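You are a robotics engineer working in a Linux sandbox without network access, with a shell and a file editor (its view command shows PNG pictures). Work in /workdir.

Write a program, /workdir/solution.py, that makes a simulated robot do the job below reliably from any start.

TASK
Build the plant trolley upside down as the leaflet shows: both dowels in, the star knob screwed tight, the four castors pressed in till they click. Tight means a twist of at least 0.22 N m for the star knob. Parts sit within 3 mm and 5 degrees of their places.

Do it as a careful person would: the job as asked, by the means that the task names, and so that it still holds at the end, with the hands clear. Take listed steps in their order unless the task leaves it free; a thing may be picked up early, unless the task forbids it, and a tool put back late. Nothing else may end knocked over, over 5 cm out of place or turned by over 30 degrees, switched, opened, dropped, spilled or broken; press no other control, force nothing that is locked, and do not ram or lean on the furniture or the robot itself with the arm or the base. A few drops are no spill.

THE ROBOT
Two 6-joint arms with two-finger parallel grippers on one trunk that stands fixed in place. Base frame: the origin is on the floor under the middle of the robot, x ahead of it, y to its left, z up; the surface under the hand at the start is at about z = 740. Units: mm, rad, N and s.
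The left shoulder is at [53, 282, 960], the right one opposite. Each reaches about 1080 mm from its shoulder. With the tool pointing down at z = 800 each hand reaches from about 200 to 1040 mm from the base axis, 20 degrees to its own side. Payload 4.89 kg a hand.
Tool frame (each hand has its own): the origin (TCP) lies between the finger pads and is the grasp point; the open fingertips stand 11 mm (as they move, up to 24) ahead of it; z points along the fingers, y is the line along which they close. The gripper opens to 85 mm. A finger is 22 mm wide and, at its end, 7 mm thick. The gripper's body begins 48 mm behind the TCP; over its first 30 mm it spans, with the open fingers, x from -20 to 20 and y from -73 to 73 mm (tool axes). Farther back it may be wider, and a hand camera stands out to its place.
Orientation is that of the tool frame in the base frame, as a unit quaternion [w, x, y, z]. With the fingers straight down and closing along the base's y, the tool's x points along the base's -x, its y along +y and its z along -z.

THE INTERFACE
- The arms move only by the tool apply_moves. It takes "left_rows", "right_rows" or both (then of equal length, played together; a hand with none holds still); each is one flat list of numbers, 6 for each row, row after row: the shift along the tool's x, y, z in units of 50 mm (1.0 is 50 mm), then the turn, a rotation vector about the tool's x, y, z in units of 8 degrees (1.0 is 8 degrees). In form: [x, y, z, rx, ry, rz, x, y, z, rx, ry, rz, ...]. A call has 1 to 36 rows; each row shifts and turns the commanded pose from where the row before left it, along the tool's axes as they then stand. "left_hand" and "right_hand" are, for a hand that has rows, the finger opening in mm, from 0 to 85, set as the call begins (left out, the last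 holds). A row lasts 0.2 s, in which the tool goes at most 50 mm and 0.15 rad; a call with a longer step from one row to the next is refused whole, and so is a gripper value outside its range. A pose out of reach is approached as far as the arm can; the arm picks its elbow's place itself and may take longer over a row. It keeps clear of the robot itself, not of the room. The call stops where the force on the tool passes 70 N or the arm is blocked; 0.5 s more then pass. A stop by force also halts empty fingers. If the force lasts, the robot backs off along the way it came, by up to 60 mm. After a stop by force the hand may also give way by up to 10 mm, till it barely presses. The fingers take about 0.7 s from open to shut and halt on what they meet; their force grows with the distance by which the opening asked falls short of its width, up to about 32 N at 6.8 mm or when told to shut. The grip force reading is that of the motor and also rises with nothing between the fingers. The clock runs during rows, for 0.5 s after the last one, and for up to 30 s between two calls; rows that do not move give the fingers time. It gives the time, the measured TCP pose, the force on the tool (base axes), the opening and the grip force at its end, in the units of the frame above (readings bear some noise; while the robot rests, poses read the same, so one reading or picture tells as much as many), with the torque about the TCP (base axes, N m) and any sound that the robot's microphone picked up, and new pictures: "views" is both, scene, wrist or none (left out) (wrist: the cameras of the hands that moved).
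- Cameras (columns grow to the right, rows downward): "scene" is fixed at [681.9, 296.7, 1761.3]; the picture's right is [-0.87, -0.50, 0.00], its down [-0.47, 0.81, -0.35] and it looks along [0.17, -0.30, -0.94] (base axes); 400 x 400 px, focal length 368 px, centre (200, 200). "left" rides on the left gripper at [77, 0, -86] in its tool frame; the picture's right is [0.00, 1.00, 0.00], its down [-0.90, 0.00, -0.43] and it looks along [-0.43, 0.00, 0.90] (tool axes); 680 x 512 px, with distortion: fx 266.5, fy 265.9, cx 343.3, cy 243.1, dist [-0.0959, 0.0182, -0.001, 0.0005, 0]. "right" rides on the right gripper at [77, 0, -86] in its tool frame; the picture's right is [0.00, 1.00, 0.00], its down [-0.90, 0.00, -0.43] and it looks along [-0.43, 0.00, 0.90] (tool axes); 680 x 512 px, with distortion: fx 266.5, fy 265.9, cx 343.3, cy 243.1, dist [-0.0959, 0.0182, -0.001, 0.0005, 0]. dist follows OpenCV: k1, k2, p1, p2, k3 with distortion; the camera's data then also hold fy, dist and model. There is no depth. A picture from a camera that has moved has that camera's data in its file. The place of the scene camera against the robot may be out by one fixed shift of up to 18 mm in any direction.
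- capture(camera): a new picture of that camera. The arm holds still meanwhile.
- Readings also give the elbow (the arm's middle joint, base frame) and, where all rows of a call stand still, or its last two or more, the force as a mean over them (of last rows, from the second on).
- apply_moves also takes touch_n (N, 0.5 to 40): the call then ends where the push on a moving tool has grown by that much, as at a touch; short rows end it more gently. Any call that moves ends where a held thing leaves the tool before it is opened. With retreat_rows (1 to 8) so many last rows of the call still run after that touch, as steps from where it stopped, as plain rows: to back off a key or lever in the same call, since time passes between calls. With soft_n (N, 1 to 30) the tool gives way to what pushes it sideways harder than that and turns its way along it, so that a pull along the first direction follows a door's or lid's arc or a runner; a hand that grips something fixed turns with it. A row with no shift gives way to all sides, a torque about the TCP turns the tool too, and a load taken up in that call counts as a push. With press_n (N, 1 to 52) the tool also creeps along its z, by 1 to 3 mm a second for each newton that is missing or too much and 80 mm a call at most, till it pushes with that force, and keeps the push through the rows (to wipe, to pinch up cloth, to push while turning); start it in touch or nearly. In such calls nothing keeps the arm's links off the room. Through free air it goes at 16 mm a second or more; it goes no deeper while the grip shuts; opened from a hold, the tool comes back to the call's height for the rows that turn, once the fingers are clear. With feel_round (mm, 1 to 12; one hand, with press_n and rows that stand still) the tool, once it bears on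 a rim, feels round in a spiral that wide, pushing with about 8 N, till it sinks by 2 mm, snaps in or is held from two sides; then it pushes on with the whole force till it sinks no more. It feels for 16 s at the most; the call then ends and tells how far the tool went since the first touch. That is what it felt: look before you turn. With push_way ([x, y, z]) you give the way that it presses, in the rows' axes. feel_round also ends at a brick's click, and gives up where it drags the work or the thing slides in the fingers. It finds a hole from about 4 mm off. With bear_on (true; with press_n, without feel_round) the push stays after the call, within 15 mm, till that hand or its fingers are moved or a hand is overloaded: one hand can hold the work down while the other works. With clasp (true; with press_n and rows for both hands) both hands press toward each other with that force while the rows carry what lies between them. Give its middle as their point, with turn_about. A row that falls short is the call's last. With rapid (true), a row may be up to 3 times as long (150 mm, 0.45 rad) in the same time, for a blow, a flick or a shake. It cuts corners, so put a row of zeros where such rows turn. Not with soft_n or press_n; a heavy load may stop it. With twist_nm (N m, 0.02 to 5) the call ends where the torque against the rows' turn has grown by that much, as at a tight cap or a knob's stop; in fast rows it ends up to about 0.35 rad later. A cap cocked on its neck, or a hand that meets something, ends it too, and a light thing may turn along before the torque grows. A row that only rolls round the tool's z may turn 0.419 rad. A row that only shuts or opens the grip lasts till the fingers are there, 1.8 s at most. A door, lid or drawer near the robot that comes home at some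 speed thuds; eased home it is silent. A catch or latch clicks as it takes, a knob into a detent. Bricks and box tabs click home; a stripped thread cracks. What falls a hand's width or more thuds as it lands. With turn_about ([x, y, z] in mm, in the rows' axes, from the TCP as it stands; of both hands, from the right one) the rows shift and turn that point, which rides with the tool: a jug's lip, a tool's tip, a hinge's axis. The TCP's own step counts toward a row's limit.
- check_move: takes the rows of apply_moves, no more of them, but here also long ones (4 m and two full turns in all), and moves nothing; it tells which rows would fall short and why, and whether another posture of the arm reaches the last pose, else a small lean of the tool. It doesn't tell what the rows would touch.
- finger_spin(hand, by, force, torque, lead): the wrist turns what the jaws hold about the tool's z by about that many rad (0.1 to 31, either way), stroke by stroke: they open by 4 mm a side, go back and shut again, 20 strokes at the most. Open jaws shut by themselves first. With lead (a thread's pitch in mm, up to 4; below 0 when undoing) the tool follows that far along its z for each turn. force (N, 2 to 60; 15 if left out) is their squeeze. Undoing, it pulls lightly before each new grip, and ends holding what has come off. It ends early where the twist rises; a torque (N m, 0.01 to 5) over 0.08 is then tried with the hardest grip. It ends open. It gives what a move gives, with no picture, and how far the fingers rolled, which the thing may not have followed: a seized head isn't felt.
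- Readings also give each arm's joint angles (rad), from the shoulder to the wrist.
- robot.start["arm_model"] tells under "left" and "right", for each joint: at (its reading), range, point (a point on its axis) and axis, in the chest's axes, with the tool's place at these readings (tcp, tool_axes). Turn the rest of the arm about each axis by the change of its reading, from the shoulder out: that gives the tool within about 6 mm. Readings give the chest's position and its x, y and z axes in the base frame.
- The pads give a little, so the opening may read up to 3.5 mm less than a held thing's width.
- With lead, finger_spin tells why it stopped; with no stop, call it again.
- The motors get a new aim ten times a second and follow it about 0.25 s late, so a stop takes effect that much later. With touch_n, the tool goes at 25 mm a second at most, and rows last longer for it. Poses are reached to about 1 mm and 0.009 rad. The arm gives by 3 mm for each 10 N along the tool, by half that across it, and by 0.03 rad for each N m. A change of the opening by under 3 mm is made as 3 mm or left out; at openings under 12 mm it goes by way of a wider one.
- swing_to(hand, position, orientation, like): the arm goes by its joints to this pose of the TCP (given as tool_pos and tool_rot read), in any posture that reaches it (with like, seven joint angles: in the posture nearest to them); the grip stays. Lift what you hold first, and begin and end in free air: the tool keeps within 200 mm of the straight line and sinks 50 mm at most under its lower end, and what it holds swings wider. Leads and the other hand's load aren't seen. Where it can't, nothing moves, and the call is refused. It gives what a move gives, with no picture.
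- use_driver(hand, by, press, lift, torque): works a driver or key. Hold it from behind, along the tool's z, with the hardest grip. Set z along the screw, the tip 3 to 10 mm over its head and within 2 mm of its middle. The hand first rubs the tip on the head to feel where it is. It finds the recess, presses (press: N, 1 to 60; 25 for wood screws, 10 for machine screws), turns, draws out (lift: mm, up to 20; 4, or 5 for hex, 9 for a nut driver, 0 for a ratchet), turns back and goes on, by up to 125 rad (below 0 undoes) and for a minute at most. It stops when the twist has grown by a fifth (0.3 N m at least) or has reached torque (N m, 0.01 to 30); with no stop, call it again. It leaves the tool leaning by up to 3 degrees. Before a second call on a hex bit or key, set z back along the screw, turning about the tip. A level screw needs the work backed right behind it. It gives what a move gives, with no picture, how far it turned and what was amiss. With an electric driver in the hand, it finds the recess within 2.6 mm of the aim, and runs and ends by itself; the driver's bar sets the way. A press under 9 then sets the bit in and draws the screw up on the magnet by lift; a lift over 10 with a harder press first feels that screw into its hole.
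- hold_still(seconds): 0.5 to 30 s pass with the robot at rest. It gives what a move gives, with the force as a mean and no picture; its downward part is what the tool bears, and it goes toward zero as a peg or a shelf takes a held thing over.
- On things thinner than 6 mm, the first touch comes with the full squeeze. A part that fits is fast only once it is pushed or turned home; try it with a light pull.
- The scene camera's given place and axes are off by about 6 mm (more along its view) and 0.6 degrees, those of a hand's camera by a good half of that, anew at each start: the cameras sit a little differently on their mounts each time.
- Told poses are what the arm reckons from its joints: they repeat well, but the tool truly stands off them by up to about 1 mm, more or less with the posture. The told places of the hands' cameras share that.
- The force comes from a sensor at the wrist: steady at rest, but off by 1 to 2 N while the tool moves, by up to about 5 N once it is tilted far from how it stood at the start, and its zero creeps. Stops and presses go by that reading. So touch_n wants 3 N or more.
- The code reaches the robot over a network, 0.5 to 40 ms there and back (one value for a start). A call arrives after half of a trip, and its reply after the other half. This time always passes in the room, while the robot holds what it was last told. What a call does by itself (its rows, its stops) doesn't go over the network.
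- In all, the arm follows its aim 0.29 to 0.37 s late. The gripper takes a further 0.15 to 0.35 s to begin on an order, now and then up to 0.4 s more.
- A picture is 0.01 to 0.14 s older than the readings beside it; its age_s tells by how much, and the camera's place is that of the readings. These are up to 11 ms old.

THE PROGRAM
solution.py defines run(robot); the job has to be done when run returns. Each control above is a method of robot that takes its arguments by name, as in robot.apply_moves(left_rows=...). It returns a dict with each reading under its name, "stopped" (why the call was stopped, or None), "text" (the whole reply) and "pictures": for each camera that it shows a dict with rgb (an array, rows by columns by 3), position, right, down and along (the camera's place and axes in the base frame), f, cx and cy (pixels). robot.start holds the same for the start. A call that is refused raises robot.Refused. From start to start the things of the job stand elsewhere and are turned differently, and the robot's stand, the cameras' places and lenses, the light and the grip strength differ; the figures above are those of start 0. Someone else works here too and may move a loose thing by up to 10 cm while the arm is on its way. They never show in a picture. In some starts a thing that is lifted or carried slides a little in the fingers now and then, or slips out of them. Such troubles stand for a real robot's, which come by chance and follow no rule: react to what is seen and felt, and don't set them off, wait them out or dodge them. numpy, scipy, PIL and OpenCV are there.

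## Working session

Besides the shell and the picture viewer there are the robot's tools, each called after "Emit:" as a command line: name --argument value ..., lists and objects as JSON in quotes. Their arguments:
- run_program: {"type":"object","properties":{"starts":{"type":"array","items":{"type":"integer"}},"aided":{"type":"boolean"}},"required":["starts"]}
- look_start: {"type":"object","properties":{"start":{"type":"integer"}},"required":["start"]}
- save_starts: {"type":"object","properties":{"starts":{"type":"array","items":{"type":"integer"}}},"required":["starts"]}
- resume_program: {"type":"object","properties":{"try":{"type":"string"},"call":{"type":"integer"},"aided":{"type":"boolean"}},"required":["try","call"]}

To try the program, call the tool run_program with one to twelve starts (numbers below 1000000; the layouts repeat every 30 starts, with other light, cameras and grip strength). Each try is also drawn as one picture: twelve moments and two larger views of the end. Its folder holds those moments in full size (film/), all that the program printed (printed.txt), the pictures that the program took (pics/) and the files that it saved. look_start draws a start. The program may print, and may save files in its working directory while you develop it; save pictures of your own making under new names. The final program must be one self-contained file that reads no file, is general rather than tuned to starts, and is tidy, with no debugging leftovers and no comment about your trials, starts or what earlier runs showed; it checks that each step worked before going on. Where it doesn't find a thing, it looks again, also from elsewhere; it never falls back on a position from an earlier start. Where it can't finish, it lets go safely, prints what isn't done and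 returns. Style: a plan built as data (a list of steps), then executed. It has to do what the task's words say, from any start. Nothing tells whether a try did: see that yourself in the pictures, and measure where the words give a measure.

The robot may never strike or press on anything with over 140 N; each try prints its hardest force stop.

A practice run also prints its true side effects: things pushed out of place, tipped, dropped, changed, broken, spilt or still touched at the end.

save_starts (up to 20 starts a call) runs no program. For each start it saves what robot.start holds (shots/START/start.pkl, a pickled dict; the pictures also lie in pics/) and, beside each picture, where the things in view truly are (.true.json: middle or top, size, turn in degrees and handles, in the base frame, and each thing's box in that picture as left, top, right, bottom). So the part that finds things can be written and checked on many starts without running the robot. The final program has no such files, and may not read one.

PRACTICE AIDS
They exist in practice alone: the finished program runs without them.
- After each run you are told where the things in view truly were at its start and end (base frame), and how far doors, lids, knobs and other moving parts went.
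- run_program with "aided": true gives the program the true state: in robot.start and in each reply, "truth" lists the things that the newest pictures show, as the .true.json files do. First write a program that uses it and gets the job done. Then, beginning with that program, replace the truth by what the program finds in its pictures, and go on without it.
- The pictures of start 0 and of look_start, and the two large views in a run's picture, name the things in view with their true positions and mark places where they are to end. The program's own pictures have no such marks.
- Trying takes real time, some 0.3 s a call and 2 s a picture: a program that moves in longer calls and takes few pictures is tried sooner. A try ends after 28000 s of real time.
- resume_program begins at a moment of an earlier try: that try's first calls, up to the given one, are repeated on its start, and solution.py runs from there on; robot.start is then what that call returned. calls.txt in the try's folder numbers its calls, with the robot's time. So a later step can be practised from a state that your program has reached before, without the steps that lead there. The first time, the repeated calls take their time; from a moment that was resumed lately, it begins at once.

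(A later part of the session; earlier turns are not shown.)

```bash
cd /workdir; ls -la . src dev runs; wc src/*.py; cat src/a_geometry.py src/b_shapes.py
```

```text
.:
total 52
drwxr-xr-x  8 agent agent 4096 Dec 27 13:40 .
drwxr-xr-x 22 root  root  4096 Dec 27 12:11 ..
drwxr-xr-x  2 agent agent 4096 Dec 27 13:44 dev
-rw-r--r--  1 agent agent 2037 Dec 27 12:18 kin.py
drwxr-xr-x  2 agent agent 4096 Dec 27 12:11 pics
drwxr-xr-x 26 agent agent 4096 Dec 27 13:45 runs
drwxr-xr-x 32 agent agent 4096 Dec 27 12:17 shots
-rw-r--r--  1 agent agent 9778 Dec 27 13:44 solution.py
drwxr-xr-x  2 agent agent 4096 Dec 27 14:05 src
drwxr-xr-x  3 agent agent 4096 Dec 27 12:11 start0
-rw-r--r--  1 agent agent  687 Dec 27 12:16 truth.py

dev:
total 132
drwxr-xr-x 2 agent agent 4096 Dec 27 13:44 .
drwxr-xr-x 8 agent agent 4096 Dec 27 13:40 ..
-rw-r--r-- 1 agent agent 6233 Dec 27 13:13 aided.py
-rw-r--r-- 1 agent agent 1291 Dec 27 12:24 ba.py
-rw-r--r-- 1 agent agent 6933 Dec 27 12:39 base.py
-rw-r--r-- 1 agent agent  980 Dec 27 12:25 c1.py
-rw-r--r-- 1 agent agent  733 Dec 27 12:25 c2.py
-rw-r--r-- 1 agent agent 1627 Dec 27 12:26 c3.py
-rw-r--r-- 1 agent agent 1726 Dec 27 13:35 col.py
-rw-r--r-- 1 agent agent 1081 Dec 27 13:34 crop.py
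-rw-r--r-- 1 agent agent 1050 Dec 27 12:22 e1.py
-rw-r--r-- 1 agent agent  848 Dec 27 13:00 e10.py
-rw-r--r-- 1 agent agent 1023 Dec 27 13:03 e11.py
-rw-r--r-- 1 agent agent  889 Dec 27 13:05 e12.py
-rw-r--r-- 1 agent agent 1139 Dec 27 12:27 e2.py
-rw-r--r-- 1 agent agent 1374 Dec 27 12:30 e3.py
-rw-r--r-- 1 agent agent  678 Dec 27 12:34 e4.py
-rw-r--r-- 1 agent agent  716 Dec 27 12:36 e5.py
-rw-r--r-- 1 agent agent 1174 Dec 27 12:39 e6.py
-rw-r--r-- 1 agent agent  561 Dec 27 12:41 e7.py
-rw-r--r-- 1 agent agent  719 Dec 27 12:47 e8.py
-rw-r--r-- 1 agent agent  588 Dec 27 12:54 e9.py
-rw-r--r-- 1 agent agent  901 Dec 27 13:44 g1.py
-rw-r--r-- 1 agent agent  458 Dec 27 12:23 mont.py
-rw-r--r-- 1 agent agent 7389 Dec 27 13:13 motion.py
-rw-r--r-- 1 agent agent 1580 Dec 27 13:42 mounts.pkl
-rw-r--r-- 1 agent agent 1112 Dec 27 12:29 r1.py
-rw-r--r-- 1 agent agent  641 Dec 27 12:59 r2.py
-rw-r--r-- 1 agent agent 2579 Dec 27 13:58 t.py
-rw-r--r-- 1 agent agent 1765 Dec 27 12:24 vis0.py

runs:
total 104
drwxr-xr-x 26 agent agent 4096 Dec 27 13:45 .
drwxr-xr-x  8 agent agent 4096 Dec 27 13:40 ..
drwxr-xr-x  3 agent agent 4096 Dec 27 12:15 002_start1
drwxr-xr-x  4 agent agent 4096 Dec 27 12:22 004_start0
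drwxr-xr-x  4 agent agent 4096 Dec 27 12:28 005_start0
drwxr-xr-x  4 agent agent 4096 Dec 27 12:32 006_start0
drwxr-xr-x  4 agent agent 4096 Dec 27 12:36 007_start0
drwxr-xr-x  4 agent agent 4096 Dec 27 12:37 008_start0
drwxr-xr-x  4 agent agent 4096 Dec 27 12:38 009_start0
drwxr-xr-x  4 agent agent 4096 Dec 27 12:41 010_start0
drwxr-xr-x  4 agent agent 4096 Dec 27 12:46 011_start0
drwxr-xr-x  4 agent agent 4096 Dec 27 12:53 012_start0
drwxr-xr-x  4 agent agent 4096 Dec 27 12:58 013_start0
drwxr-xr-x  4 agent agent 4096 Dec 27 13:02 014_start0
drwxr-xr-x  4 agent agent 4096 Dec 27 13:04 015_start0
drwxr-xr-x  4 agent agent 4096 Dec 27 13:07 016_start0
drwxr-xr-x  4 agent agent 4096 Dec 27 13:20 017_start1
drwxr-xr-x  4 agent agent 4096 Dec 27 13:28 018_start2
drwxr-xr-x  4 agent agent 4096 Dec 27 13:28 018_start3
drwxr-xr-x  4 agent agent 4096 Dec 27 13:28 018_start4
drwxr-xr-x  4 agent agent 4096 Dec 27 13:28 018_start5
drwxr-xr-x  4 agent agent 4096 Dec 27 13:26 018_start6
drwxr-xr-x  4 agent agent 4096 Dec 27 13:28 018_start7
drwxr-xr-x  4 agent agent 4096 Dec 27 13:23 018_start8
drwxr-xr-x  4 agent agent 4096 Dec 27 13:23 018_start9
drwxr-xr-x  4 agent agent 4096 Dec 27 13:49 019_start6

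src:
total 48
drwxr-xr-x 2 agent agent  4096 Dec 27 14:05 .
drwxr-xr-x 8 agent agent  4096 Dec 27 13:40 ..
-rw-r--r-- 1 agent agent  2207 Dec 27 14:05 a_geometry.py
-rw-r--r-- 1 agent agent  4556 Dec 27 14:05 b_shapes.py
-rw-r--r-- 1 agent agent  6567 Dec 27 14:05 c_parts.py
-rw-r--r-- 1 agent agent 11619 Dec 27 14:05 d_vision.py
-rw-r--r-- 1 agent agent  6228 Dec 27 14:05 e_arms.py
   86   273  2207 src/a_geometry.py
  101   636  4556 src/b_shapes.py
  128   954  6567 src/c_parts.py
  217  1412 11619 src/d_vision.py
  119   716  6228 src/e_arms.py
  651  3991 31177 total
"""Builds the plant trolley upside down: dowels, crossed battens, star knob, castors.

Each part is found by fitting its shape to the hand cameras' pictures. The plan at the end of
the file says where each part goes and how it is made fast there. Units: mm, N, degrees.
"""
from dataclasses import dataclass, replace
from functools import lru_cache
from itertools import product

import cv2
import numpy as np
from scipy.ndimage import maximum_filter, maximum_filter1d, uniform_filter1d
from scipy.spatial import ConvexHull
from scipy.spatial.transform import Rotation

TABLE = 740.0
ALONG, ACROSS, UP = np.eye(3)


class Trouble(Exception):
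    """A step did not work out; the message says what was seen or felt."""


# ------------------------------------------------------------------ geometry

def norm(vectors):
    return np.linalg.norm(vectors, axis=-1)


def unit(vectors):
    return vectors / (norm(vectors)[..., None] + 1e-12)


def wrap(angle, period=360.0):
    return (angle + period / 2) % period - period / 2


def shift(*offset):
    """Poses are 4 x 4 matrices; this one only moves."""
    pose = np.eye(4)
    pose[:3, 3] = np.ravel(offset)
    return pose


def turn(vector):
    """The pose that turns by this rotation vector, given in degrees."""
    pose = np.eye(4)
    pose[:3, :3] = cv2.Rodrigues(np.radians(np.asarray(vector, float)))[0]
    return pose


def raised(pose, height):
    return shift(0, 0, height) @ pose


def turn_about(point, vector):
    return shift(point) @ turn(vector) @ shift(-point)


def turn_of(pose):
    return Rotation.from_matrix(pose[:3, :3]).as_rotvec(degrees=True)


def place(pose):
    return pose[..., :3, 3]


def carry(pose, points):
    return points @ np.swapaxes(pose[..., :3, :3], -1, -2) + place(pose)[..., None, :]


def inverse(pose):
    return np.linalg.inv(pose)


def bearing(vectors):
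    return np.degrees(np.arctan2(vectors[..., 1], vectors[..., 0]))


def tilt_of(pose):
    return np.degrees(np.arccos(np.clip(pose[2, 2], -1, 1)))


def attitude(azimuth, lean):
    """Tool pointing down and leaning toward the azimuth, jaws level, camera in front."""
    return turn(azimuth * UP) @ turn(-lean * ACROSS) @ turn(180 * ALONG)


# -------------------------------------------------------------------- shapes

def box(xs, ys, zs):
    return np.array(list(product(xs, ys, zs)), float)


def ring(radius, z=0.0, count=24, first=0.0):
    """Points round the z axis; the radius may differ from point to point."""
    angles = np.radians(first + np.arange(count) * 360 / count)
    return np.c_[radius * np.cos(angles), radius * np.sin(angles), np.full(count, z)]


def drum(radius, low, high, count=24, first=0.0):
    return np.vstack([ring(radius, low, count, first), ring(radius, high, count, first)])


def edge(a, b, normals):
    """Marks along a straight edge. A mark is a point, its tangent and the normals of its two faces."""
    count = int(np.ceil(norm(b - a) ** 0.75 / 1.6))
    return np.array([[a + (b - a) * (i + 0.5) / count, unit(b - a), *normals] for i in range(count)])


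def rim(diameter, pose):
    """Marks round the mouth of a hole whose axis is the pose's z."""
    out = ring(1.0) @ pose[:3, :3].T
    normal = np.tile(pose[:3, 2], (len(out), 1))
    return np.stack([place(pose) + out * diameter / 2, np.cross(normal, out), normal, -out], 1)


class Solid:
    """A convex piece of a shape."""

    def __init__(self, corners):
        hull = ConvexHull(corners)
        self.corners = hull.points[hull.vertices]
        self.faces = np.unique(hull.equations.round(5), axis=0)
        marks = []
        for face, (triangle, neighbours) in enumerate(zip(hull.simplices, hull.neighbors)):
            for k, other in enumerate(neighbours):
                normals = hull.equations[[face, other], :3]
                if other > face and normals[0] @ normals[1] < 0.9999:
                    marks.append(edge(*hull.points[np.delete(triangle, k)], normals))
        self.marks = np.vstack(marks)

    def heights(self, points):
        return points @ self.faces[:, :3].T + self.faces[:, 3]

    def hides(self, points, eye, margin):
        """Which of the points have this piece, grown by the margin, between them and the eye."""
        rise = (eye - points) @ self.faces[:, :3].T + 1e-9
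        crossing = (margin - self.heights(points)) / rise
        return np.where(rise < 0, crossing, 0).max(1, initial=0) < np.where(rise > 0, crossing, 1).min(1, initial=1)


class Shape:
    """A form in its own axes: convex pieces, and the marks that a picture shows of it.

    Standing upright, it may be sunk in a hole up to the height socket.
    """

    def __init__(self, pieces, marks=(), outlined=True, socket=-np.inf):
        self.solids, self.socket = [Solid(corners) for corners in pieces], socket
        edges = []
        for solid in self.solids:
            buried = [other.heights(solid.marks[:, 0]).max(1) < 0.05 for other in self.solids if other is not solid]
            edges.append(solid.marks[~np.any(buried + [np.zeros(len(solid.marks), bool)], 0)])
        self.points = np.vstack([*pieces, np.vstack(edges)[::4, 0]])
        self.radius = norm(self.points).max()
        self.marks = np.vstack([*marks, *edges] if outlined else marks)


def fingertip(gap):
    """How far the fingers' ends stand ahead of the TCP at this opening."""
    return np.sqrt(57.15 ** 2 - (gap / 2 - 6) ** 2) - 33


@lru_cache
def gripper(gap):
    """The gripper in the tool's axes. Its marks are the borders of the grey strips on the pads."""
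    y, z = gap / 2, fingertip(gap)
    finger = [[box((-11, 11), (y, y + 7), (z - 37.5, z))],
              [box((-7.5, 7.5), (y + 7, y + 14), (z - 9,)), box((-7.5, 7.5), (y + 7, y + 19), (z - 44,))],
              [box((-19.5, 19.5), (y + 3, y + 16), (z - 50, z - 43)), box((-19.5, 19.5), (6, 20), (-88,))],
              [box((-14, 14), (y + 8, y + 36), (z - 54, z - 43)), box((-14, 14), (30, 73), (-95,))]]
    palm = np.vstack([box((-18, 18), (-24, 24), (-48,)), box((-37, 37), (-40, 40), (-100, -75))])
    marks = []
    for side in (-1, 1):
        strip = box((11,), (side * (y + 1.64), side * (y + 6.69)), (z - 37.6, z - 3.7))
        marks += [edge(strip[a], strip[b], (ALONG, UP)) for a, b in ((0, 1), (2, 3), (0, 2), (1, 3)) + ((0, 2), (1, 3)) * 2]
    pieces = [np.vstack(piece) * [1, side, 1] for piece in finger for side in (-1, 1)]
    return Shape(pieces + [palm], marks, outlined=False)


@lru_cache
def hand_points(gap):
    """Points of the gripper and of its camera, for judging clearance."""
    y, z = gap / 2, fingertip(gap)
    tips = box((-11, -5, 5, 11), (-y - 7, -y, y, y + 7), (z - 10, z - 5, z))
    return np.vstack([tips, gripper(gap).points, box((55, 100), (-25, 0, 25), (-115, -75))])
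```

```bash
cd /workdir; cat src/c_parts.py src/d_vision.py
```

```text
# --------------------------------------------------------------------- parts

@dataclass(eq=False)
class Grip:
    tool: np.ndarray    # the tool's pose in the part's axes
    width: float
    cost: float         # how much less welcome it is than the best grip
    final: bool         # whether the part can be fitted with it, or only moved
    slant: float = 0.0  # the open jaws may stand askew by so much; they turn the part as they shut

    @property
    def opening(self):
        return round(self.width + 20)

    @property
    def approach(self):
        return turn_about(place(self.tool), self.slant * UP) @ self.tool if self.slant else self.tool


def grips(rest, point, azimuths, leans, width, behind=0, on_pad=(-11, 0), cost=0.0, final=True):
    """Grips on a part that lies as rest says, with the camera on either side; the first lean is the best.

    The spot on_pad (across, and back from the tip) comes so far behind the point; by default it is
    the pads' lowest corner.
    """
    to_tcp = shift(-on_pad[0], 0, on_pad[1] - fingertip(width))
    return [Grip(inverse(rest) @ shift(point) @ turn(azimuth * UP) @ shift(-behind * ALONG) @ attitude(0, lean)
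                 @ to_tcp @ turn(roll * UP), width, cost + abs(lean - leans[0]) / 100, final)
            for azimuth, lean, roll in product(azimuths, leans, (0, 180))]


@dataclass(eq=False)
class Kind:
    """A kind of part. Its origin is the middle of its coloured pieces, and z is up once it is fitted."""
    name: str
    shape: Shape
    colour: tuple       # as seen where the gripper's palm reads 70
    coloured: int       # so many of the shape's first pieces have that colour
    period: int         # degrees about z after which it is the same again
    rests: list         # the ways it can lie on a flat top; it comes in the first
    foot: tuple = (0, 0, 0)     # the point that goes to the place named in the plan
    grips: list = ()
    twins: list = (np.eye(4),)  # turns that leave it the same, and so give more grips
    yaws: list = (0, 180)       # turns about z in which it may be fitted

    def height(self, rest):
        return -carry(rest, self.shape.points)[:, 2].min()


UPRIGHT, INVERTED, ON_SIDE, ON_OTHER_SIDE = (turn(angle * ALONG) for angle in (0, 180, 90, -90))
ANY_YAW = range(0, 360, 5)


def deck():
    shape = Shape([drum(125 / np.cos(np.pi / 8), -15, 0, 8, 22.5), drum(4, 0, 27)],
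                  [rim(10.6, shift(x, 0, 0)) for x in (-60, 60)])
    return Kind("deck", shape, (156, 117, 92), 1, 180, [UPRIGHT])


def dowel():
    lying = turn(-90 * ACROSS)
    shape = Shape([np.vstack([drum(5, -12, 12), drum(4.1, -13, 13)])], socket=-2)
    return Kind("dowel", shape, (205, 176, 118), 1, 10, [UPRIGHT, lying], (0, 0, -13),
                grips(UPRIGHT, UP, [0], [35, 25, 45], 10, behind=3)
                + grips(lying, -4 * UP, [0], [40, 30, 50, 15], 10, behind=7, final=False),
                [flip @ turn(yaw * UP) for flip in (UPRIGHT, INVERTED) for yaw in range(0, 360, 10)], ANY_YAW)


def batten(name, colour, notch_side, holes):
    """It lies along x; holes: {x: diameter}."""
    sides = -20, 20
    pieces = [box((20.3, 120), sides, (-9, 9)), box((-120, -20.3), sides, (-9, 9)),
              box((-20.3, 20.3), sides, (0, -9 * notch_side))]
    rims = [rim(size, face @ shift(x, 0, 0 if x == 0 and side == notch_side else 9))
            for x, size in holes.items() for side, face in ((1, UPRIGHT), (-1, INVERTED))]
    square = (grips(UPRIGHT, -6 * UP, [0, 180], [40, 35, 45, 50, 55], 40, behind=43)
              + grips(UPRIGHT, -6 * UP, [0, 180], [40, 20], 40, cost=0.5, final=False))
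    askew = [replace(grip, slant=slant, cost=grip.cost + abs(slant) / 60) for grip in square for slant in range(-18, 19, 6)]
    return Kind(name, Shape(pieces, rims), colour, 3, 180, [UPRIGHT, INVERTED, ON_SIDE], (0, 0, -9), askew)


def knob():
    outline = ring(17.3 + 3.1 * np.cos(np.radians(np.arange(72) * 30)), count=72)
    lobes = [np.vstack([np.roll(outline, 6 - 12 * k, 0)[[0, 3, 4, 5, 6, 7, 8, 9, 12]], np.zeros(3)]) for k in range(6)]
    shape = Shape([np.vstack([lobe - 6.3 * UP, lobe + 6.3 * UP]) for lobe in lobes] + [drum(11.5, -16.7, -6.3)])
    return Kind("star knob", shape, (92, 93, 95), 7, 60, [UPRIGHT, INVERTED, ON_SIDE, turn(59 * ALONG)], (0, 0, -16.7),
                grips(UPRIGHT, -14 * UP, [0], [45, 50], 35.5, behind=1)
                + grips(UPRIGHT, np.zeros(3), [90], range(0, 360, 15), 40.5, on_pad=(0, 2), cost=0.5, final=False),
                [turn(yaw * UP) for yaw in range(0, 360, 60)], ANY_YAW)


def castor():
    """Its stem points down and its wheel trails along x."""
    foot = np.array([-11, 0, -31])
    legs = [np.vstack([foot + box((-11.5, 13.7), ys, (8.6,)), *(carry(ON_SIDE, ring(8, -y, 6)) for y in ys)])
            for ys in ((9.7, 11.2), (-11.2, -9.7))]
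    shape = Shape([carry(ON_SIDE, drum(19.8, -7.6, 7.6, 32)), carry(ON_SIDE, drum(13.1, -7.8, 7.8)), *legs,
                   foot + drum(13.3, 0, 8.6), foot + drum(3, -15, 0, 12)], socket=-32)
    by_fork = (grips(UPRIGHT, foot + [9, 0, 12], [0], [50, 45, 57], 23)
               + grips(UPRIGHT, foot + [0, 0, 6], [180], [50, 45, 55], 26)
               + grips(UPRIGHT, np.zeros(3), [0], range(0, 360, 15), 23, on_pad=(0, 14), cost=0.7))
    by_tread = [grip for rest, stem in ((ON_SIDE, 90), (ON_OTHER_SIDE, -90)) for grip in
                grips(rest, -10 * UP, [stem], [38, 32, 44], 39.5, behind=4, cost=0.5)
                + grips(rest, -10 * UP, stem + np.array([-25, 25, 155, 180, 205]), [35, 20], 39.5, 3, cost=0.7, final=False)
                + grips(rest, 1.5 * UP, stem + np.array([0, 180]), [35, 20], 39.5, 1, cost=1.2, final=False)]
    return Kind("castor", shape, (190, 92, 80), 1, 360, [UPRIGHT, ON_SIDE, ON_OTHER_SIDE, turn(58 * ACROSS), turn(-102 * ACROSS)],
                foot, by_fork + by_tread, yaws=ANY_YAW)


DECK, DOWEL, KNOB, CASTOR = deck(), dowel(), knob(), castor()
LOWER = batten("lower batten", (212, 201, 172), 1, {-100: 8.8, -60: 11.2, 0: 9, 60: 11.2, 100: 8.8})
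UPPER = batten("upper batten", (203, 175, 130), -1, {-100: 8.8, 0: 9, 100: 8.8})
MAT_COLOUR = 107, 115, 120


class Thing:
    def __init__(self, kind, pose, shape=None):
        self.kind, self.pose, self.shape = kind, pose, shape or kind.shape
        self.support = 0.0      # the share of its marks that the last fit found in the pictures

    @property
    def at(self):
        return place(self.pose)

    def pieces(self):
        return [carry(self.pose, solid.corners) for solid in self.shape.solids]


# -------------------------------------------------------------------- vision

def paint(canvas, pixels, value):
    cv2.fillConvexPoly(canvas, cv2.convexHull(np.round(pixels * 16).astype(np.int32)), float(value), shift=4)


def tone(rgb):
    """Redness, blueness and brightness, in logarithms."""
    return np.log(np.maximum(rgb, 1)) @ np.float32([[1, 0, 1 / 3], [-1, -1, 1 / 3], [0, 1, 1 / 3]])


class View:
    """A picture from a hand's camera."""

    def __init__(self, picture, arm):
        self.arm, self.hand = arm, Thing(None, arm.pose, gripper(round(arm.gap)))
        self.told = shift(picture["position"])
        axes = np.transpose([picture["right"], picture["down"], picture["along"]])
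        self.told[:3, :3] = Rotation.from_matrix(axes).as_matrix()
        self.focal = np.array([picture["f"], picture.get("fy", picture["f"])])
        self.centre = np.array([picture["cx"], picture["cy"]])
        self.distortion = picture.get("dist", np.zeros(5))
        self.image = cv2.GaussianBlur(picture["rgb"].astype(np.float32), (0, 0), 0.7)

    @property
    def camera(self):
        return self.told @ self.arm.mount

    def project(self, points):
        camera = self.camera
        local = (points - place(camera)) @ camera[:3, :3]
        flat = local[..., :2] / np.maximum(local[..., 2:], 1.0)
        k1, k2, p1, p2, k3 = self.distortion
        r2 = np.minimum((flat ** 2).sum(-1, keepdims=True), 4.0)
        bent = flat * (1 + r2 * (k1 + r2 * (k2 + r2 * k3)) + 2 * flat @ [[p2], [p1]]) + r2 * [p2, p1]
        return bent * self.focal + self.centre

    def outline(self, thing, others):
        """The points and tangents of those marks of the thing that this view should show."""
        eye = place(self.camera)
        points, tangents, first, second = np.swapaxes(thing.shape.marks @ thing.pose[:3, :3].T, 0, 1)
        points = points + thing.at
        facing = [((eye - points) * normals).sum(1) > 0 for normals in (first, second)]
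        sharp = (first * second).sum(1) < 0.8
        pixels, size = self.project(points), np.array(self.image.shape[1::-1])
        keep = ((facing[0] != facing[1]) | (sharp & facing[0])) & np.all((pixels > 6) & (pixels < size - 7), 1)
        if tilt_of(thing.pose) < 20:
            keep &= thing.shape.marks[:, 0, 2] > thing.shape.socket
        points, tangents = points[keep], tangents[keep]
        for cover in {thing, self.hand, *others}:
            local = carry(inverse(cover.pose), np.vstack([eye, points]))
            near = norm(np.cross(local[0], unit(local[1:] - local[0]))) < cover.shape.radius
            if near.any():
                margin = -0.1 if cover is thing else 0.8
                hidden = np.any([solid.hides(local[1:], local[0], margin) for solid in cover.shape.solids], 0)
                points, tangents = points[~hidden], tangents[~hidden]
        return points, tangents

    def measure(self, points, tangents, window):
        """Across each mark: pixels to the nearest edge in the picture, its strength, and pixels per mm of shift."""
        pixels = self.project(points)
        normals = unit(self.project(points + 0.1 * tangents) - pixels) @ [[0, 1], [-1, 0]]
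        steps = np.arange(-window - 1, window + 1.1, 0.5)
        grid = (pixels[:, None] + normals[:, None] * steps[:, None]).astype(np.float32)
        profile = cv2.remap(self.image, grid, None, cv2.INTER_CUBIC, borderMode=cv2.BORDER_REPLICATE)
        slope = norm(profile[:, 2:] - profile[:, :-2])
        left, middle, right = slope[:, :-2], slope[:, 1:-1], slope[:, 2:]
        merit = np.sqrt(middle) * np.exp(-(steps[2:-2] / window) ** 2) * ((middle >= left) & (middle > right))
        best = np.arange(len(points)), merit.argmax(1)
        fine = (left - right)[best] / np.minimum((left + right - 2 * middle)[best], -1e-3) / 4
        strength = np.clip((middle[best] - 2.5) / 10, 0, 1) * (merit[best] > 0)
        gain = ((self.project(points + 0.1 * np.eye(3)[:, None]) - pixels) * normals).sum(2).T * 10
        return steps[2:-2][best[1]] + np.clip(fine, -0.3, 0.3), strength, gain

    def likeness(self, colour, known):
        """Two layers: how well each pixel has the colour, and whether it is free of the known things."""
        middle = self.image.shape[1] // 2
        palm = np.median(self.image[-70:-10, middle - 30:middle + 30], (0, 1))
        wanted = tone(np.minimum(np.array(colour) * palm / 70, 252))
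        spread = [0.033, 0.05, 0.27] + np.abs(tone(np.array(colour))) * [0.15, 0.1, 0]
        match = np.exp(-0.5 * (((tone(self.image) - wanted) / spread) ** 2).sum(2)).astype(np.float32)
        free = np.ones_like(match)
        for thing in (self.hand, *known):
            for corners in thing.pieces():
                paint(free, self.project(corners), 0)
        free = cv2.erode(free, np.ones((5, 5)))
        return np.dstack([match * free, free])

    def flatten(self, layers, xs, ys, z):
        """The layers as they lie on a level plane, x down the rows."""
        points = np.dstack([*np.meshgrid(xs, ys, indexing="ij"), np.full((len(xs), len(ys)), z)])
        return cv2.remap(layers, self.project(points).astype(np.float32), None, cv2.INTER_LINEAR)


def leverage(pose, points, gain):
    """Pixels per mm and per degree that the points move with the pose, in its own axes."""
    axes = pose[:3, :3]
    return np.c_[gain @ axes, np.radians(np.cross(points - place(pose), gain)) @ axes]


def fit(sightings, slack, others=(), windows=(5, 3, 2, 2), mount_slack=None, nudge=0.0):
    """Moves things till their marks lie on the edges in the pictures, and notes their support.

    sightings: (thing, view) pairs. slack: for each thing that may move, how far it is likely to be
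    off (mm along and degrees about its own axes). With mount_slack the camera's mount is fitted too.
    The fit begins so far off the first thing's pose as nudge says.
    """
    arm = sightings[0][1].arm
    start, mount = {thing: thing.pose for thing in slack}, arm.mount
    spread = np.r_[np.ravel(list(slack.values())), mount_slack or [1e-3] * 6]
    change = np.zeros(len(spread))
    change[:6] = nudge

    def apply():
        moves = [shift(x[:3]) @ turn(x[3:]) for x in change.reshape(-1, 6)]
        for thing, move in zip(slack, moves):
            thing.pose = start[thing] @ move
        if mount_slack:
            arm.mount = mount @ moves[-1]

    apply()
    for window in windows:
        rows, misses, hits = [np.diag(1 / spread)], [-change / spread], {thing: [] for thing, _ in sightings}
        for thing, view in sightings:
            points, tangents = view.outline(thing, others)
            if len(points) == 0:
                continue
            miss, strength, gain = view.measure(points, tangents, window)
            row = np.zeros((len(points), len(spread)))
            row[:, -6:] = -leverage(view.camera, points, gain)
            if thing in slack:
                first = 6 * list(slack).index(thing)
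                row[:, first:first + 6] = leverage(thing.pose, points, gain)
            weight = np.sqrt(strength / (1 + (3 * miss / window) ** 2))
            rows.append(row * weight[:, None])
            misses.append(miss * weight)
            hits[thing].extend(strength * np.exp(-(miss / 1.3) ** 2))
        change += np.linalg.lstsq(np.vstack(rows), np.concatenate(misses), rcond=None)[0]
        apply()
    for thing, found in hits.items():
        thing.support = sum(found) / (len(found) + 5)


def refine(thing, views, slack, others):
    """Fits one thing, also from starts some way off; one of those must do clearly better to count."""
    start, results = thing.pose, []
    for nudge in [np.zeros(6)] + [sign * 1.3 * step for step in np.diag(slack) if step.max() > 2.5 for sign in (-1, 1)]:
        thing.pose = start
        fit([(thing, view) for view in views], {thing: slack}, others, (6, 4, 3, 2, 2), nudge=nudge)
        results.append((thing.support - 0.04 * nudge.any(), thing.support, thing.pose))
    _, thing.support, thing.pose = max(results, key=lambda result: result[0])


def seat_camera(view):
    """A first correction of the camera's mount, from where the picture shows the open pads."""
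    results = []
    for nudge in product(range(-9, 10, 3), range(-9, 10, 3), range(-12, 13, 4), [0], [0], [0]):
        view.arm.mount = np.eye(4)
        fit([(view.hand, view)], {}, mount_slack=[6, 6, 8, 0.01, 0.01, 0.01], nudge=nudge)
        results.append((view.hand.support, view.arm.mount))
    view.arm.mount = max(results, key=lambda result: result[0])[1]


def stencil(kind, pose, cell):
    """A filter that answers 1 where the kind's colour lies as this pose shows it from above, with none around."""
    half = int(kind.shape.radius / cell) + 4
    inside = np.zeros((2 * half + 1, 2 * half + 1), np.float32)
    for index, corners in sorted(enumerate(Thing(kind, pose).pieces()), key=lambda piece: piece[1][:, 2].max()):
        paint(inside, corners[:, 1::-1] / cell + half, index < kind.coloured)
    around = cv2.dilate(inside, cv2.getStructuringElement(cv2.MORPH_ELLIPSE, (7, 7))) - inside
    return inside / inside.sum() - around / around.sum()


def hunches(kind, rests, views, centre, reach, known):
    """Rough poses, best first, at which the views show the kind's colour in its shape."""
    cell = np.clip(kind.shape.radius / 25, 1.5, 6)
    xs, ys = (np.arange(-far, far, cell) + middle for far, middle in zip(reach, centre))
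    layers = [view.likeness(kind.colour, known) for view in views]

    @lru_cache
    def plane(z):
        total = sum(view.flatten(layer, xs, ys, z) for view, layer in zip(views, layers))
        return total[..., 0] / (total[..., 1] + 0.3)

    found = []
    for rest in rests:
        period = kind.period if abs(rest[2, 2]) > 0.99 else 360
        poses = [turn(yaw * UP) @ rest for yaw in range(0, period, 4 if kind.shape.radius > 100 else 15)]
        lift = max(corners[:, 2].max() for corners in Thing(kind, rest).pieces()[:kind.coloured]) / 2
        levels = 8 * (round((TABLE + kind.height(rest) + lift) / 8) + np.arange(7))
        scores, heights = [], []
        for pose in poses:
            kernel = stencil(kind, pose, cell)
            stack = np.array([cv2.filter2D(plane(z), -1, kernel, borderType=cv2.BORDER_CONSTANT) for z in levels])
            scores.append(stack.max(0))
            heights.append(stack.argmax(0).astype(np.uint8))
        scores = np.array(scores)
        for k, i, j in np.argwhere((scores > 0.15) & (scores == maximum_filter(scores, (3, 7, 7), mode="wrap"))):
            found.append((scores[k, i, j], shift(xs[i], ys[j], levels[heights[k][i, j]] - lift) @ poses[k]))
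    return sorted(found, key=lambda hunch: -hunch[0])


def search(kind, rests, views, centre, reach, known, tries=10):
    """The best match of the kind within reach (x, y) of the centre, or None."""
    matches = []
    for score, pose in hunches(kind, rests, views, centre, reach, known)[:tries]:
        thing = Thing(kind, pose)
        best_views = sorted(views, key=lambda view: -len(view.outline(thing, known)[0]) / norm(thing.at - place(view.camera)))[:4]
        fit([(thing, view) for view in best_views], {thing: [6] * 6}, known, (9, 6, 4, 3, 2, 2))
        matches.append((score ** 0.3, thing, best_views))
    matches = sorted(matches, key=lambda match: -match[0] * match[1].support)[:3]
    for _, thing, best_views in matches:
        refine(thing, best_views, [4] * 6, known)
    found = [(weight * thing.support, thing) for weight, thing, _ in matches if thing.support > 0.45]
    return max(found, key=lambda match: match[0])[1] if found else None
```

```bash
cd /workdir; cat src/e_arms.py dev/t.py
```

```text
# ---------------------------------------------------------------------- arms

STILL = np.zeros(6)


class Arm:
    """One arm: its reach, its last readings and the pose that it was last told (aim)."""

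    def __init__(self, robot, side):
        self.robot, self.side = robot, side
        model = robot.start["arm_model"][side]
        points, axes = np.array(model["point"]), np.array(model["axis"])
        self.shoulder = robot.start["chest position"] + points[0] @ robot.start["chest axes"]
        self.offset = (points[5] - points[0]) @ axes[1]
        self.length = norm(np.cross(np.diff(points[[0, 3, 4]], axis=0), axes[1])).sum()
        self.link = (points[6] - points[5]) @ axes[5]
        self.hand = (model["tcp"] - points[5]) @ model["tool_axes"][2]
        self.roll_limit = np.degrees(model["range"][6][1])
        self.mount = np.eye(4)      # how the camera stands off its told place
        self.load = self.grip = self.hold = None    # the held thing, its grip and its pose in the tool's axes
        self.heard = ""
        self.read(robot.start)
        self.aim = self.pose

    def read(self, reply):
        def value(name):
            return np.array(reply[f"{self.side}_{name}"], float)
        self.pose = shift(value("tool_pos"))
        self.pose[:3, :3] = Rotation.from_quat(np.roll(value("tool_rot"), -1)).as_matrix()
        self.force, self.torque, self.gap = value("contact_force"), value("ft_torque"), float(value("finger_gap"))
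        self.stopped = reply["stopped"]
        self.heard += reply.get("heard") or ""

    def posture(self, tools):
        """For tool poses: the arm's bearing, the reach to spare, the last joint's roll and the wrist's height."""
        pointing = tools[..., :3, 2]
        wrist = place(tools) - self.hand * pointing - self.shoulder
        swing = np.radians(bearing(wrist)) - np.arcsin(np.clip(self.offset / norm(wrist[..., :2]), -1, 1))
        sideways = np.stack([-np.sin(swing), np.cos(swing), 0 * swing], -1)
        link = unit(np.cross(pointing, sideways))
        wrist = wrist - self.link * link
        roll = bearing(np.einsum("...i,...ij->...j", -link, tools[..., :3, :2]))
        return np.degrees(swing), self.length - norm(np.cross(wrist, sideways)), roll, wrist[..., 2] + self.shoulder[2]

    def strain(self, tools):
        """What it costs to work in these poses: nothing far from every limit, infinite beyond one."""
        _, spare, roll, height = self.posture(tools)
        margins = np.array([(spare - 7) / 30, (self.roll_limit - 2.5 - np.abs(roll)) / 6,
                            (height - TABLE - 80) / 40, (tools[..., 2, 2] + 0.47) / -0.1])
        return np.where(margins.min(0) < 0, np.inf, 0.3 * np.maximum(1 - margins, 0).sum(0))

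    def facing(self, point, angle, lean):
        """An attitude at the point, turned off the arm's own bearing to the side that the wrist is on."""
        roll = self.posture(self.aim)[2]
        side = -np.sign(roll if abs(roll) > 60 else self.shoulder[1])
        return attitude(self.posture(shift(point) @ attitude(0, 0))[0] + side * angle, lean)

    def drawn_in(self, tools):
        """A row of poses, each moved toward the shoulder as far as it and its neighbours need."""
        inward = unit((self.shoulder - place(tools)) * [1, 1, 0])
        steps = np.arange(0, 400, 4)
        trials = np.repeat(tools[None], len(steps), 0)
        trials[..., :3, 3] += steps[:, None, None] * inward
        needed = steps[(self.posture(trials)[1] > 7).argmax(0)]
        order = np.arange(len(tools))
        tools = tools.copy()
        tools[:, :3, 3] += (needed - 20 * np.abs(order[:, None] - order)).max(1)[:, None] * inward
        return tools

    def route(self, goal):
        """Poses from the aim to the goal, turning the way round that the last joint allows."""
        ends = np.array([self.aim, goal])
        swing, _, roll, _ = self.posture(ends)
        about = np.diff(swing + roll)[0]
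        yaw = about + wrap(np.diff(bearing(ends[:, :3, 1]))[0] - about)
        tip = turn_of(inverse(self.aim) @ turn(-yaw * UP) @ goal)
        way = place(goal) - place(self.aim)
        shares = np.linspace(0, 1, 2 + int(max(norm(way) / 35, np.hypot(yaw, norm(tip)) / 7.5)))
        return self.drawn_in(np.array([shift(share * way) @ turn_about(place(self.aim), share * yaw * UP)
                                       @ self.aim @ turn(share * tip) for share in shares]))

    def rows_to(self, goal, step):
        """Rows for a straight move from the aim to the goal, which becomes the aim."""
        move = inverse(self.aim) @ goal
        way, swing = place(move), turn_of(move)
        count = int(np.ceil(max(norm(way) / step, norm(swing) / 8) - 1e-3))
        self.aim = goal
        return [np.r_[way @ turn(swing * i / count)[:3, :3] / 50, swing / 8] / count for i in range(count)]

    def move(self, *goals, step=45, wait=0, rest=2, jaws=None, **options):
        """Straight through the goals, with still rows before (wait) and after (rest)."""
        rows = [STILL] * wait + [row for goal in goals for row in self.rows_to(goal, step)] + [STILL] * rest
        if jaws is not None:
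            options[f"{self.side}_hand"] = float(jaws)
        for first in range(0, len(rows), 36):
            options[f"{self.side}_rows"] = np.ravel(rows[first:first + 36]).tolist()
            self.read(self.robot.apply_moves(**options))
            if self.stopped:
                self.aim = self.pose
                break
        if self.load:
            self.load.pose = self.pose @ self.hold
            if self.gap < self.grip.width - 6 or "left the tool" in (self.stopped or ""):
                lost, self.load = self.load, None
                raise Trouble(f"the {lost.kind.name} slipped out of the fingers")

    def trim(self):
        """In free air: takes out what the measured pose stands off the aim."""
        goal = self.aim
        for _ in range(2):
            error = inverse(goal) @ self.pose
            if norm(place(error)) > 0.45 or norm(turn_of(error)) > 0.35:
                self.aim = self.pose
                self.move(goal)

    def look(self):
        return View(self.robot.capture(camera=self.side)["pictures"][self.side], self)
import pickle,glob,time,sys,types
exec(''.join(open(f).read() for f in sorted(glob.glob('/workdir/src/[a-y]_*.py'))))
DEBUG=0
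np.set_printoptions(precision=2,suppress=True,linewidth=200)
class FA:
    def __init__(s):s.mount=np.eye(4)
def view(e,arm):
    arm.pose=shift(e['p']);arm.pose[:3,:3]=e['R'];arm.gap=e['gap'];v=View(e['pic'],arm);v.rgb=e['pic']['rgb'];v.e=e;return v
def load(s):
    L=pickle.load(open(f'/workdir/runs/{"017" if s==1 else "018"}_start{s}/log.pkl','rb'));A={'left':FA(),'right':FA()}
    return [view(e,A[e['hand']]) for e in L]
def overlay(v,things,centre=None,mm=45,out=500,gain=1,others=()):
    if centre is None: s=out/680;M=np.array([[s,0,0],[0,s,0.]]);size=(out,int(512*s))
    else:
        u,w=v.project(np.array(centre,float));s=out/2/(mm*266/norm(centre-place(v.camera))*1.1);M=np.array([[s,0,out/2-u*s],[0,s,out/2-w*s]]);size=(out,out)
    im=cv2.warpAffine(v.rgb[:,:,::-1],M,size,flags=cv2.INTER_CUBIC)
    if gain!=1:im=np.clip((im-45.)*gain,0,255).astype(np.uint8)
    for t in things:
        P,_=v.outline(t,others)
        for q in v.project(P)@M[:,:2].T+M[:,2]: cv2.circle(im,(int(q[0]*16),int(q[1]*16)),16 if s>1.5 else 8,(0,255,0),-1,cv2.LINE_AA,4)
    return im
def sheet(ims,nc,path='/tmp/m.png'):
    while len(ims)%nc:ims.append(ims[0]*0)
    cv2.imwrite(path,np.vstack([np.hstack(ims[i:i+nc]) for i in range(0,len(ims),nc)]))
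def nominal():
    T=lambda sh,p,yaw:Thing(sh,shift(p)@turn(yaw*UP))
    return dict(deck=T(DECK,(965,40,770),90),low=T(LOWER,(935,302,774),0),up=T(UPPER,(935,388,774),0),d0=T(DOWEL,(840,230,768),0),d1=T(DOWEL,(900,230,768),0),knob=T(KNOB,(850,-130,771.7),0),
      **{f'c{i}':T(CASTOR,(x,y-11,803),-90) for i,(x,y) in enumerate([(845,-215),(925,-215),(845,-300),(925,-300)])})
def six(M): return np.r_[place(M),turn_of(M)]
from scipy.spatial import cKDTree
def shapefit(make,x,cases,ws=(6,5,4,3,2,2),lam=20):
    x=np.array(x,float)
    for w in ws:
        sh=make(x);D=[cKDTree(make(x+d*.02).edges[:,0]) for d in np.eye(len(x))];A=[];B=[]
        for pose,v in cases:
            t=Thing(sh,pose);P,T=v.outline(t,())
            if len(P)<5:continue
            m,st,G=v.measure(P,T,w);G=G@pose[:3,:3];L=carry(inverse(pose),P)
            J=np.array([(np.clip(d.data[d.query(L)[1]]-L,-.05,.05)*G).sum(1)/.02 for d in D]).T
            k=np.sqrt(st/(1+(3*m/w)**2));A.append(J*k[:,None]);B.append(m*k)
        A=np.vstack(A);B=np.concatenate(B);x=x+np.linalg.solve(A.T@A+np.eye(len(x))*lam,A.T@B)
    print(x,round(B.std(),3),len(B));return x
MOUNTS=pickle.load(open('/workdir/dev/mounts.pkl','rb'))
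```

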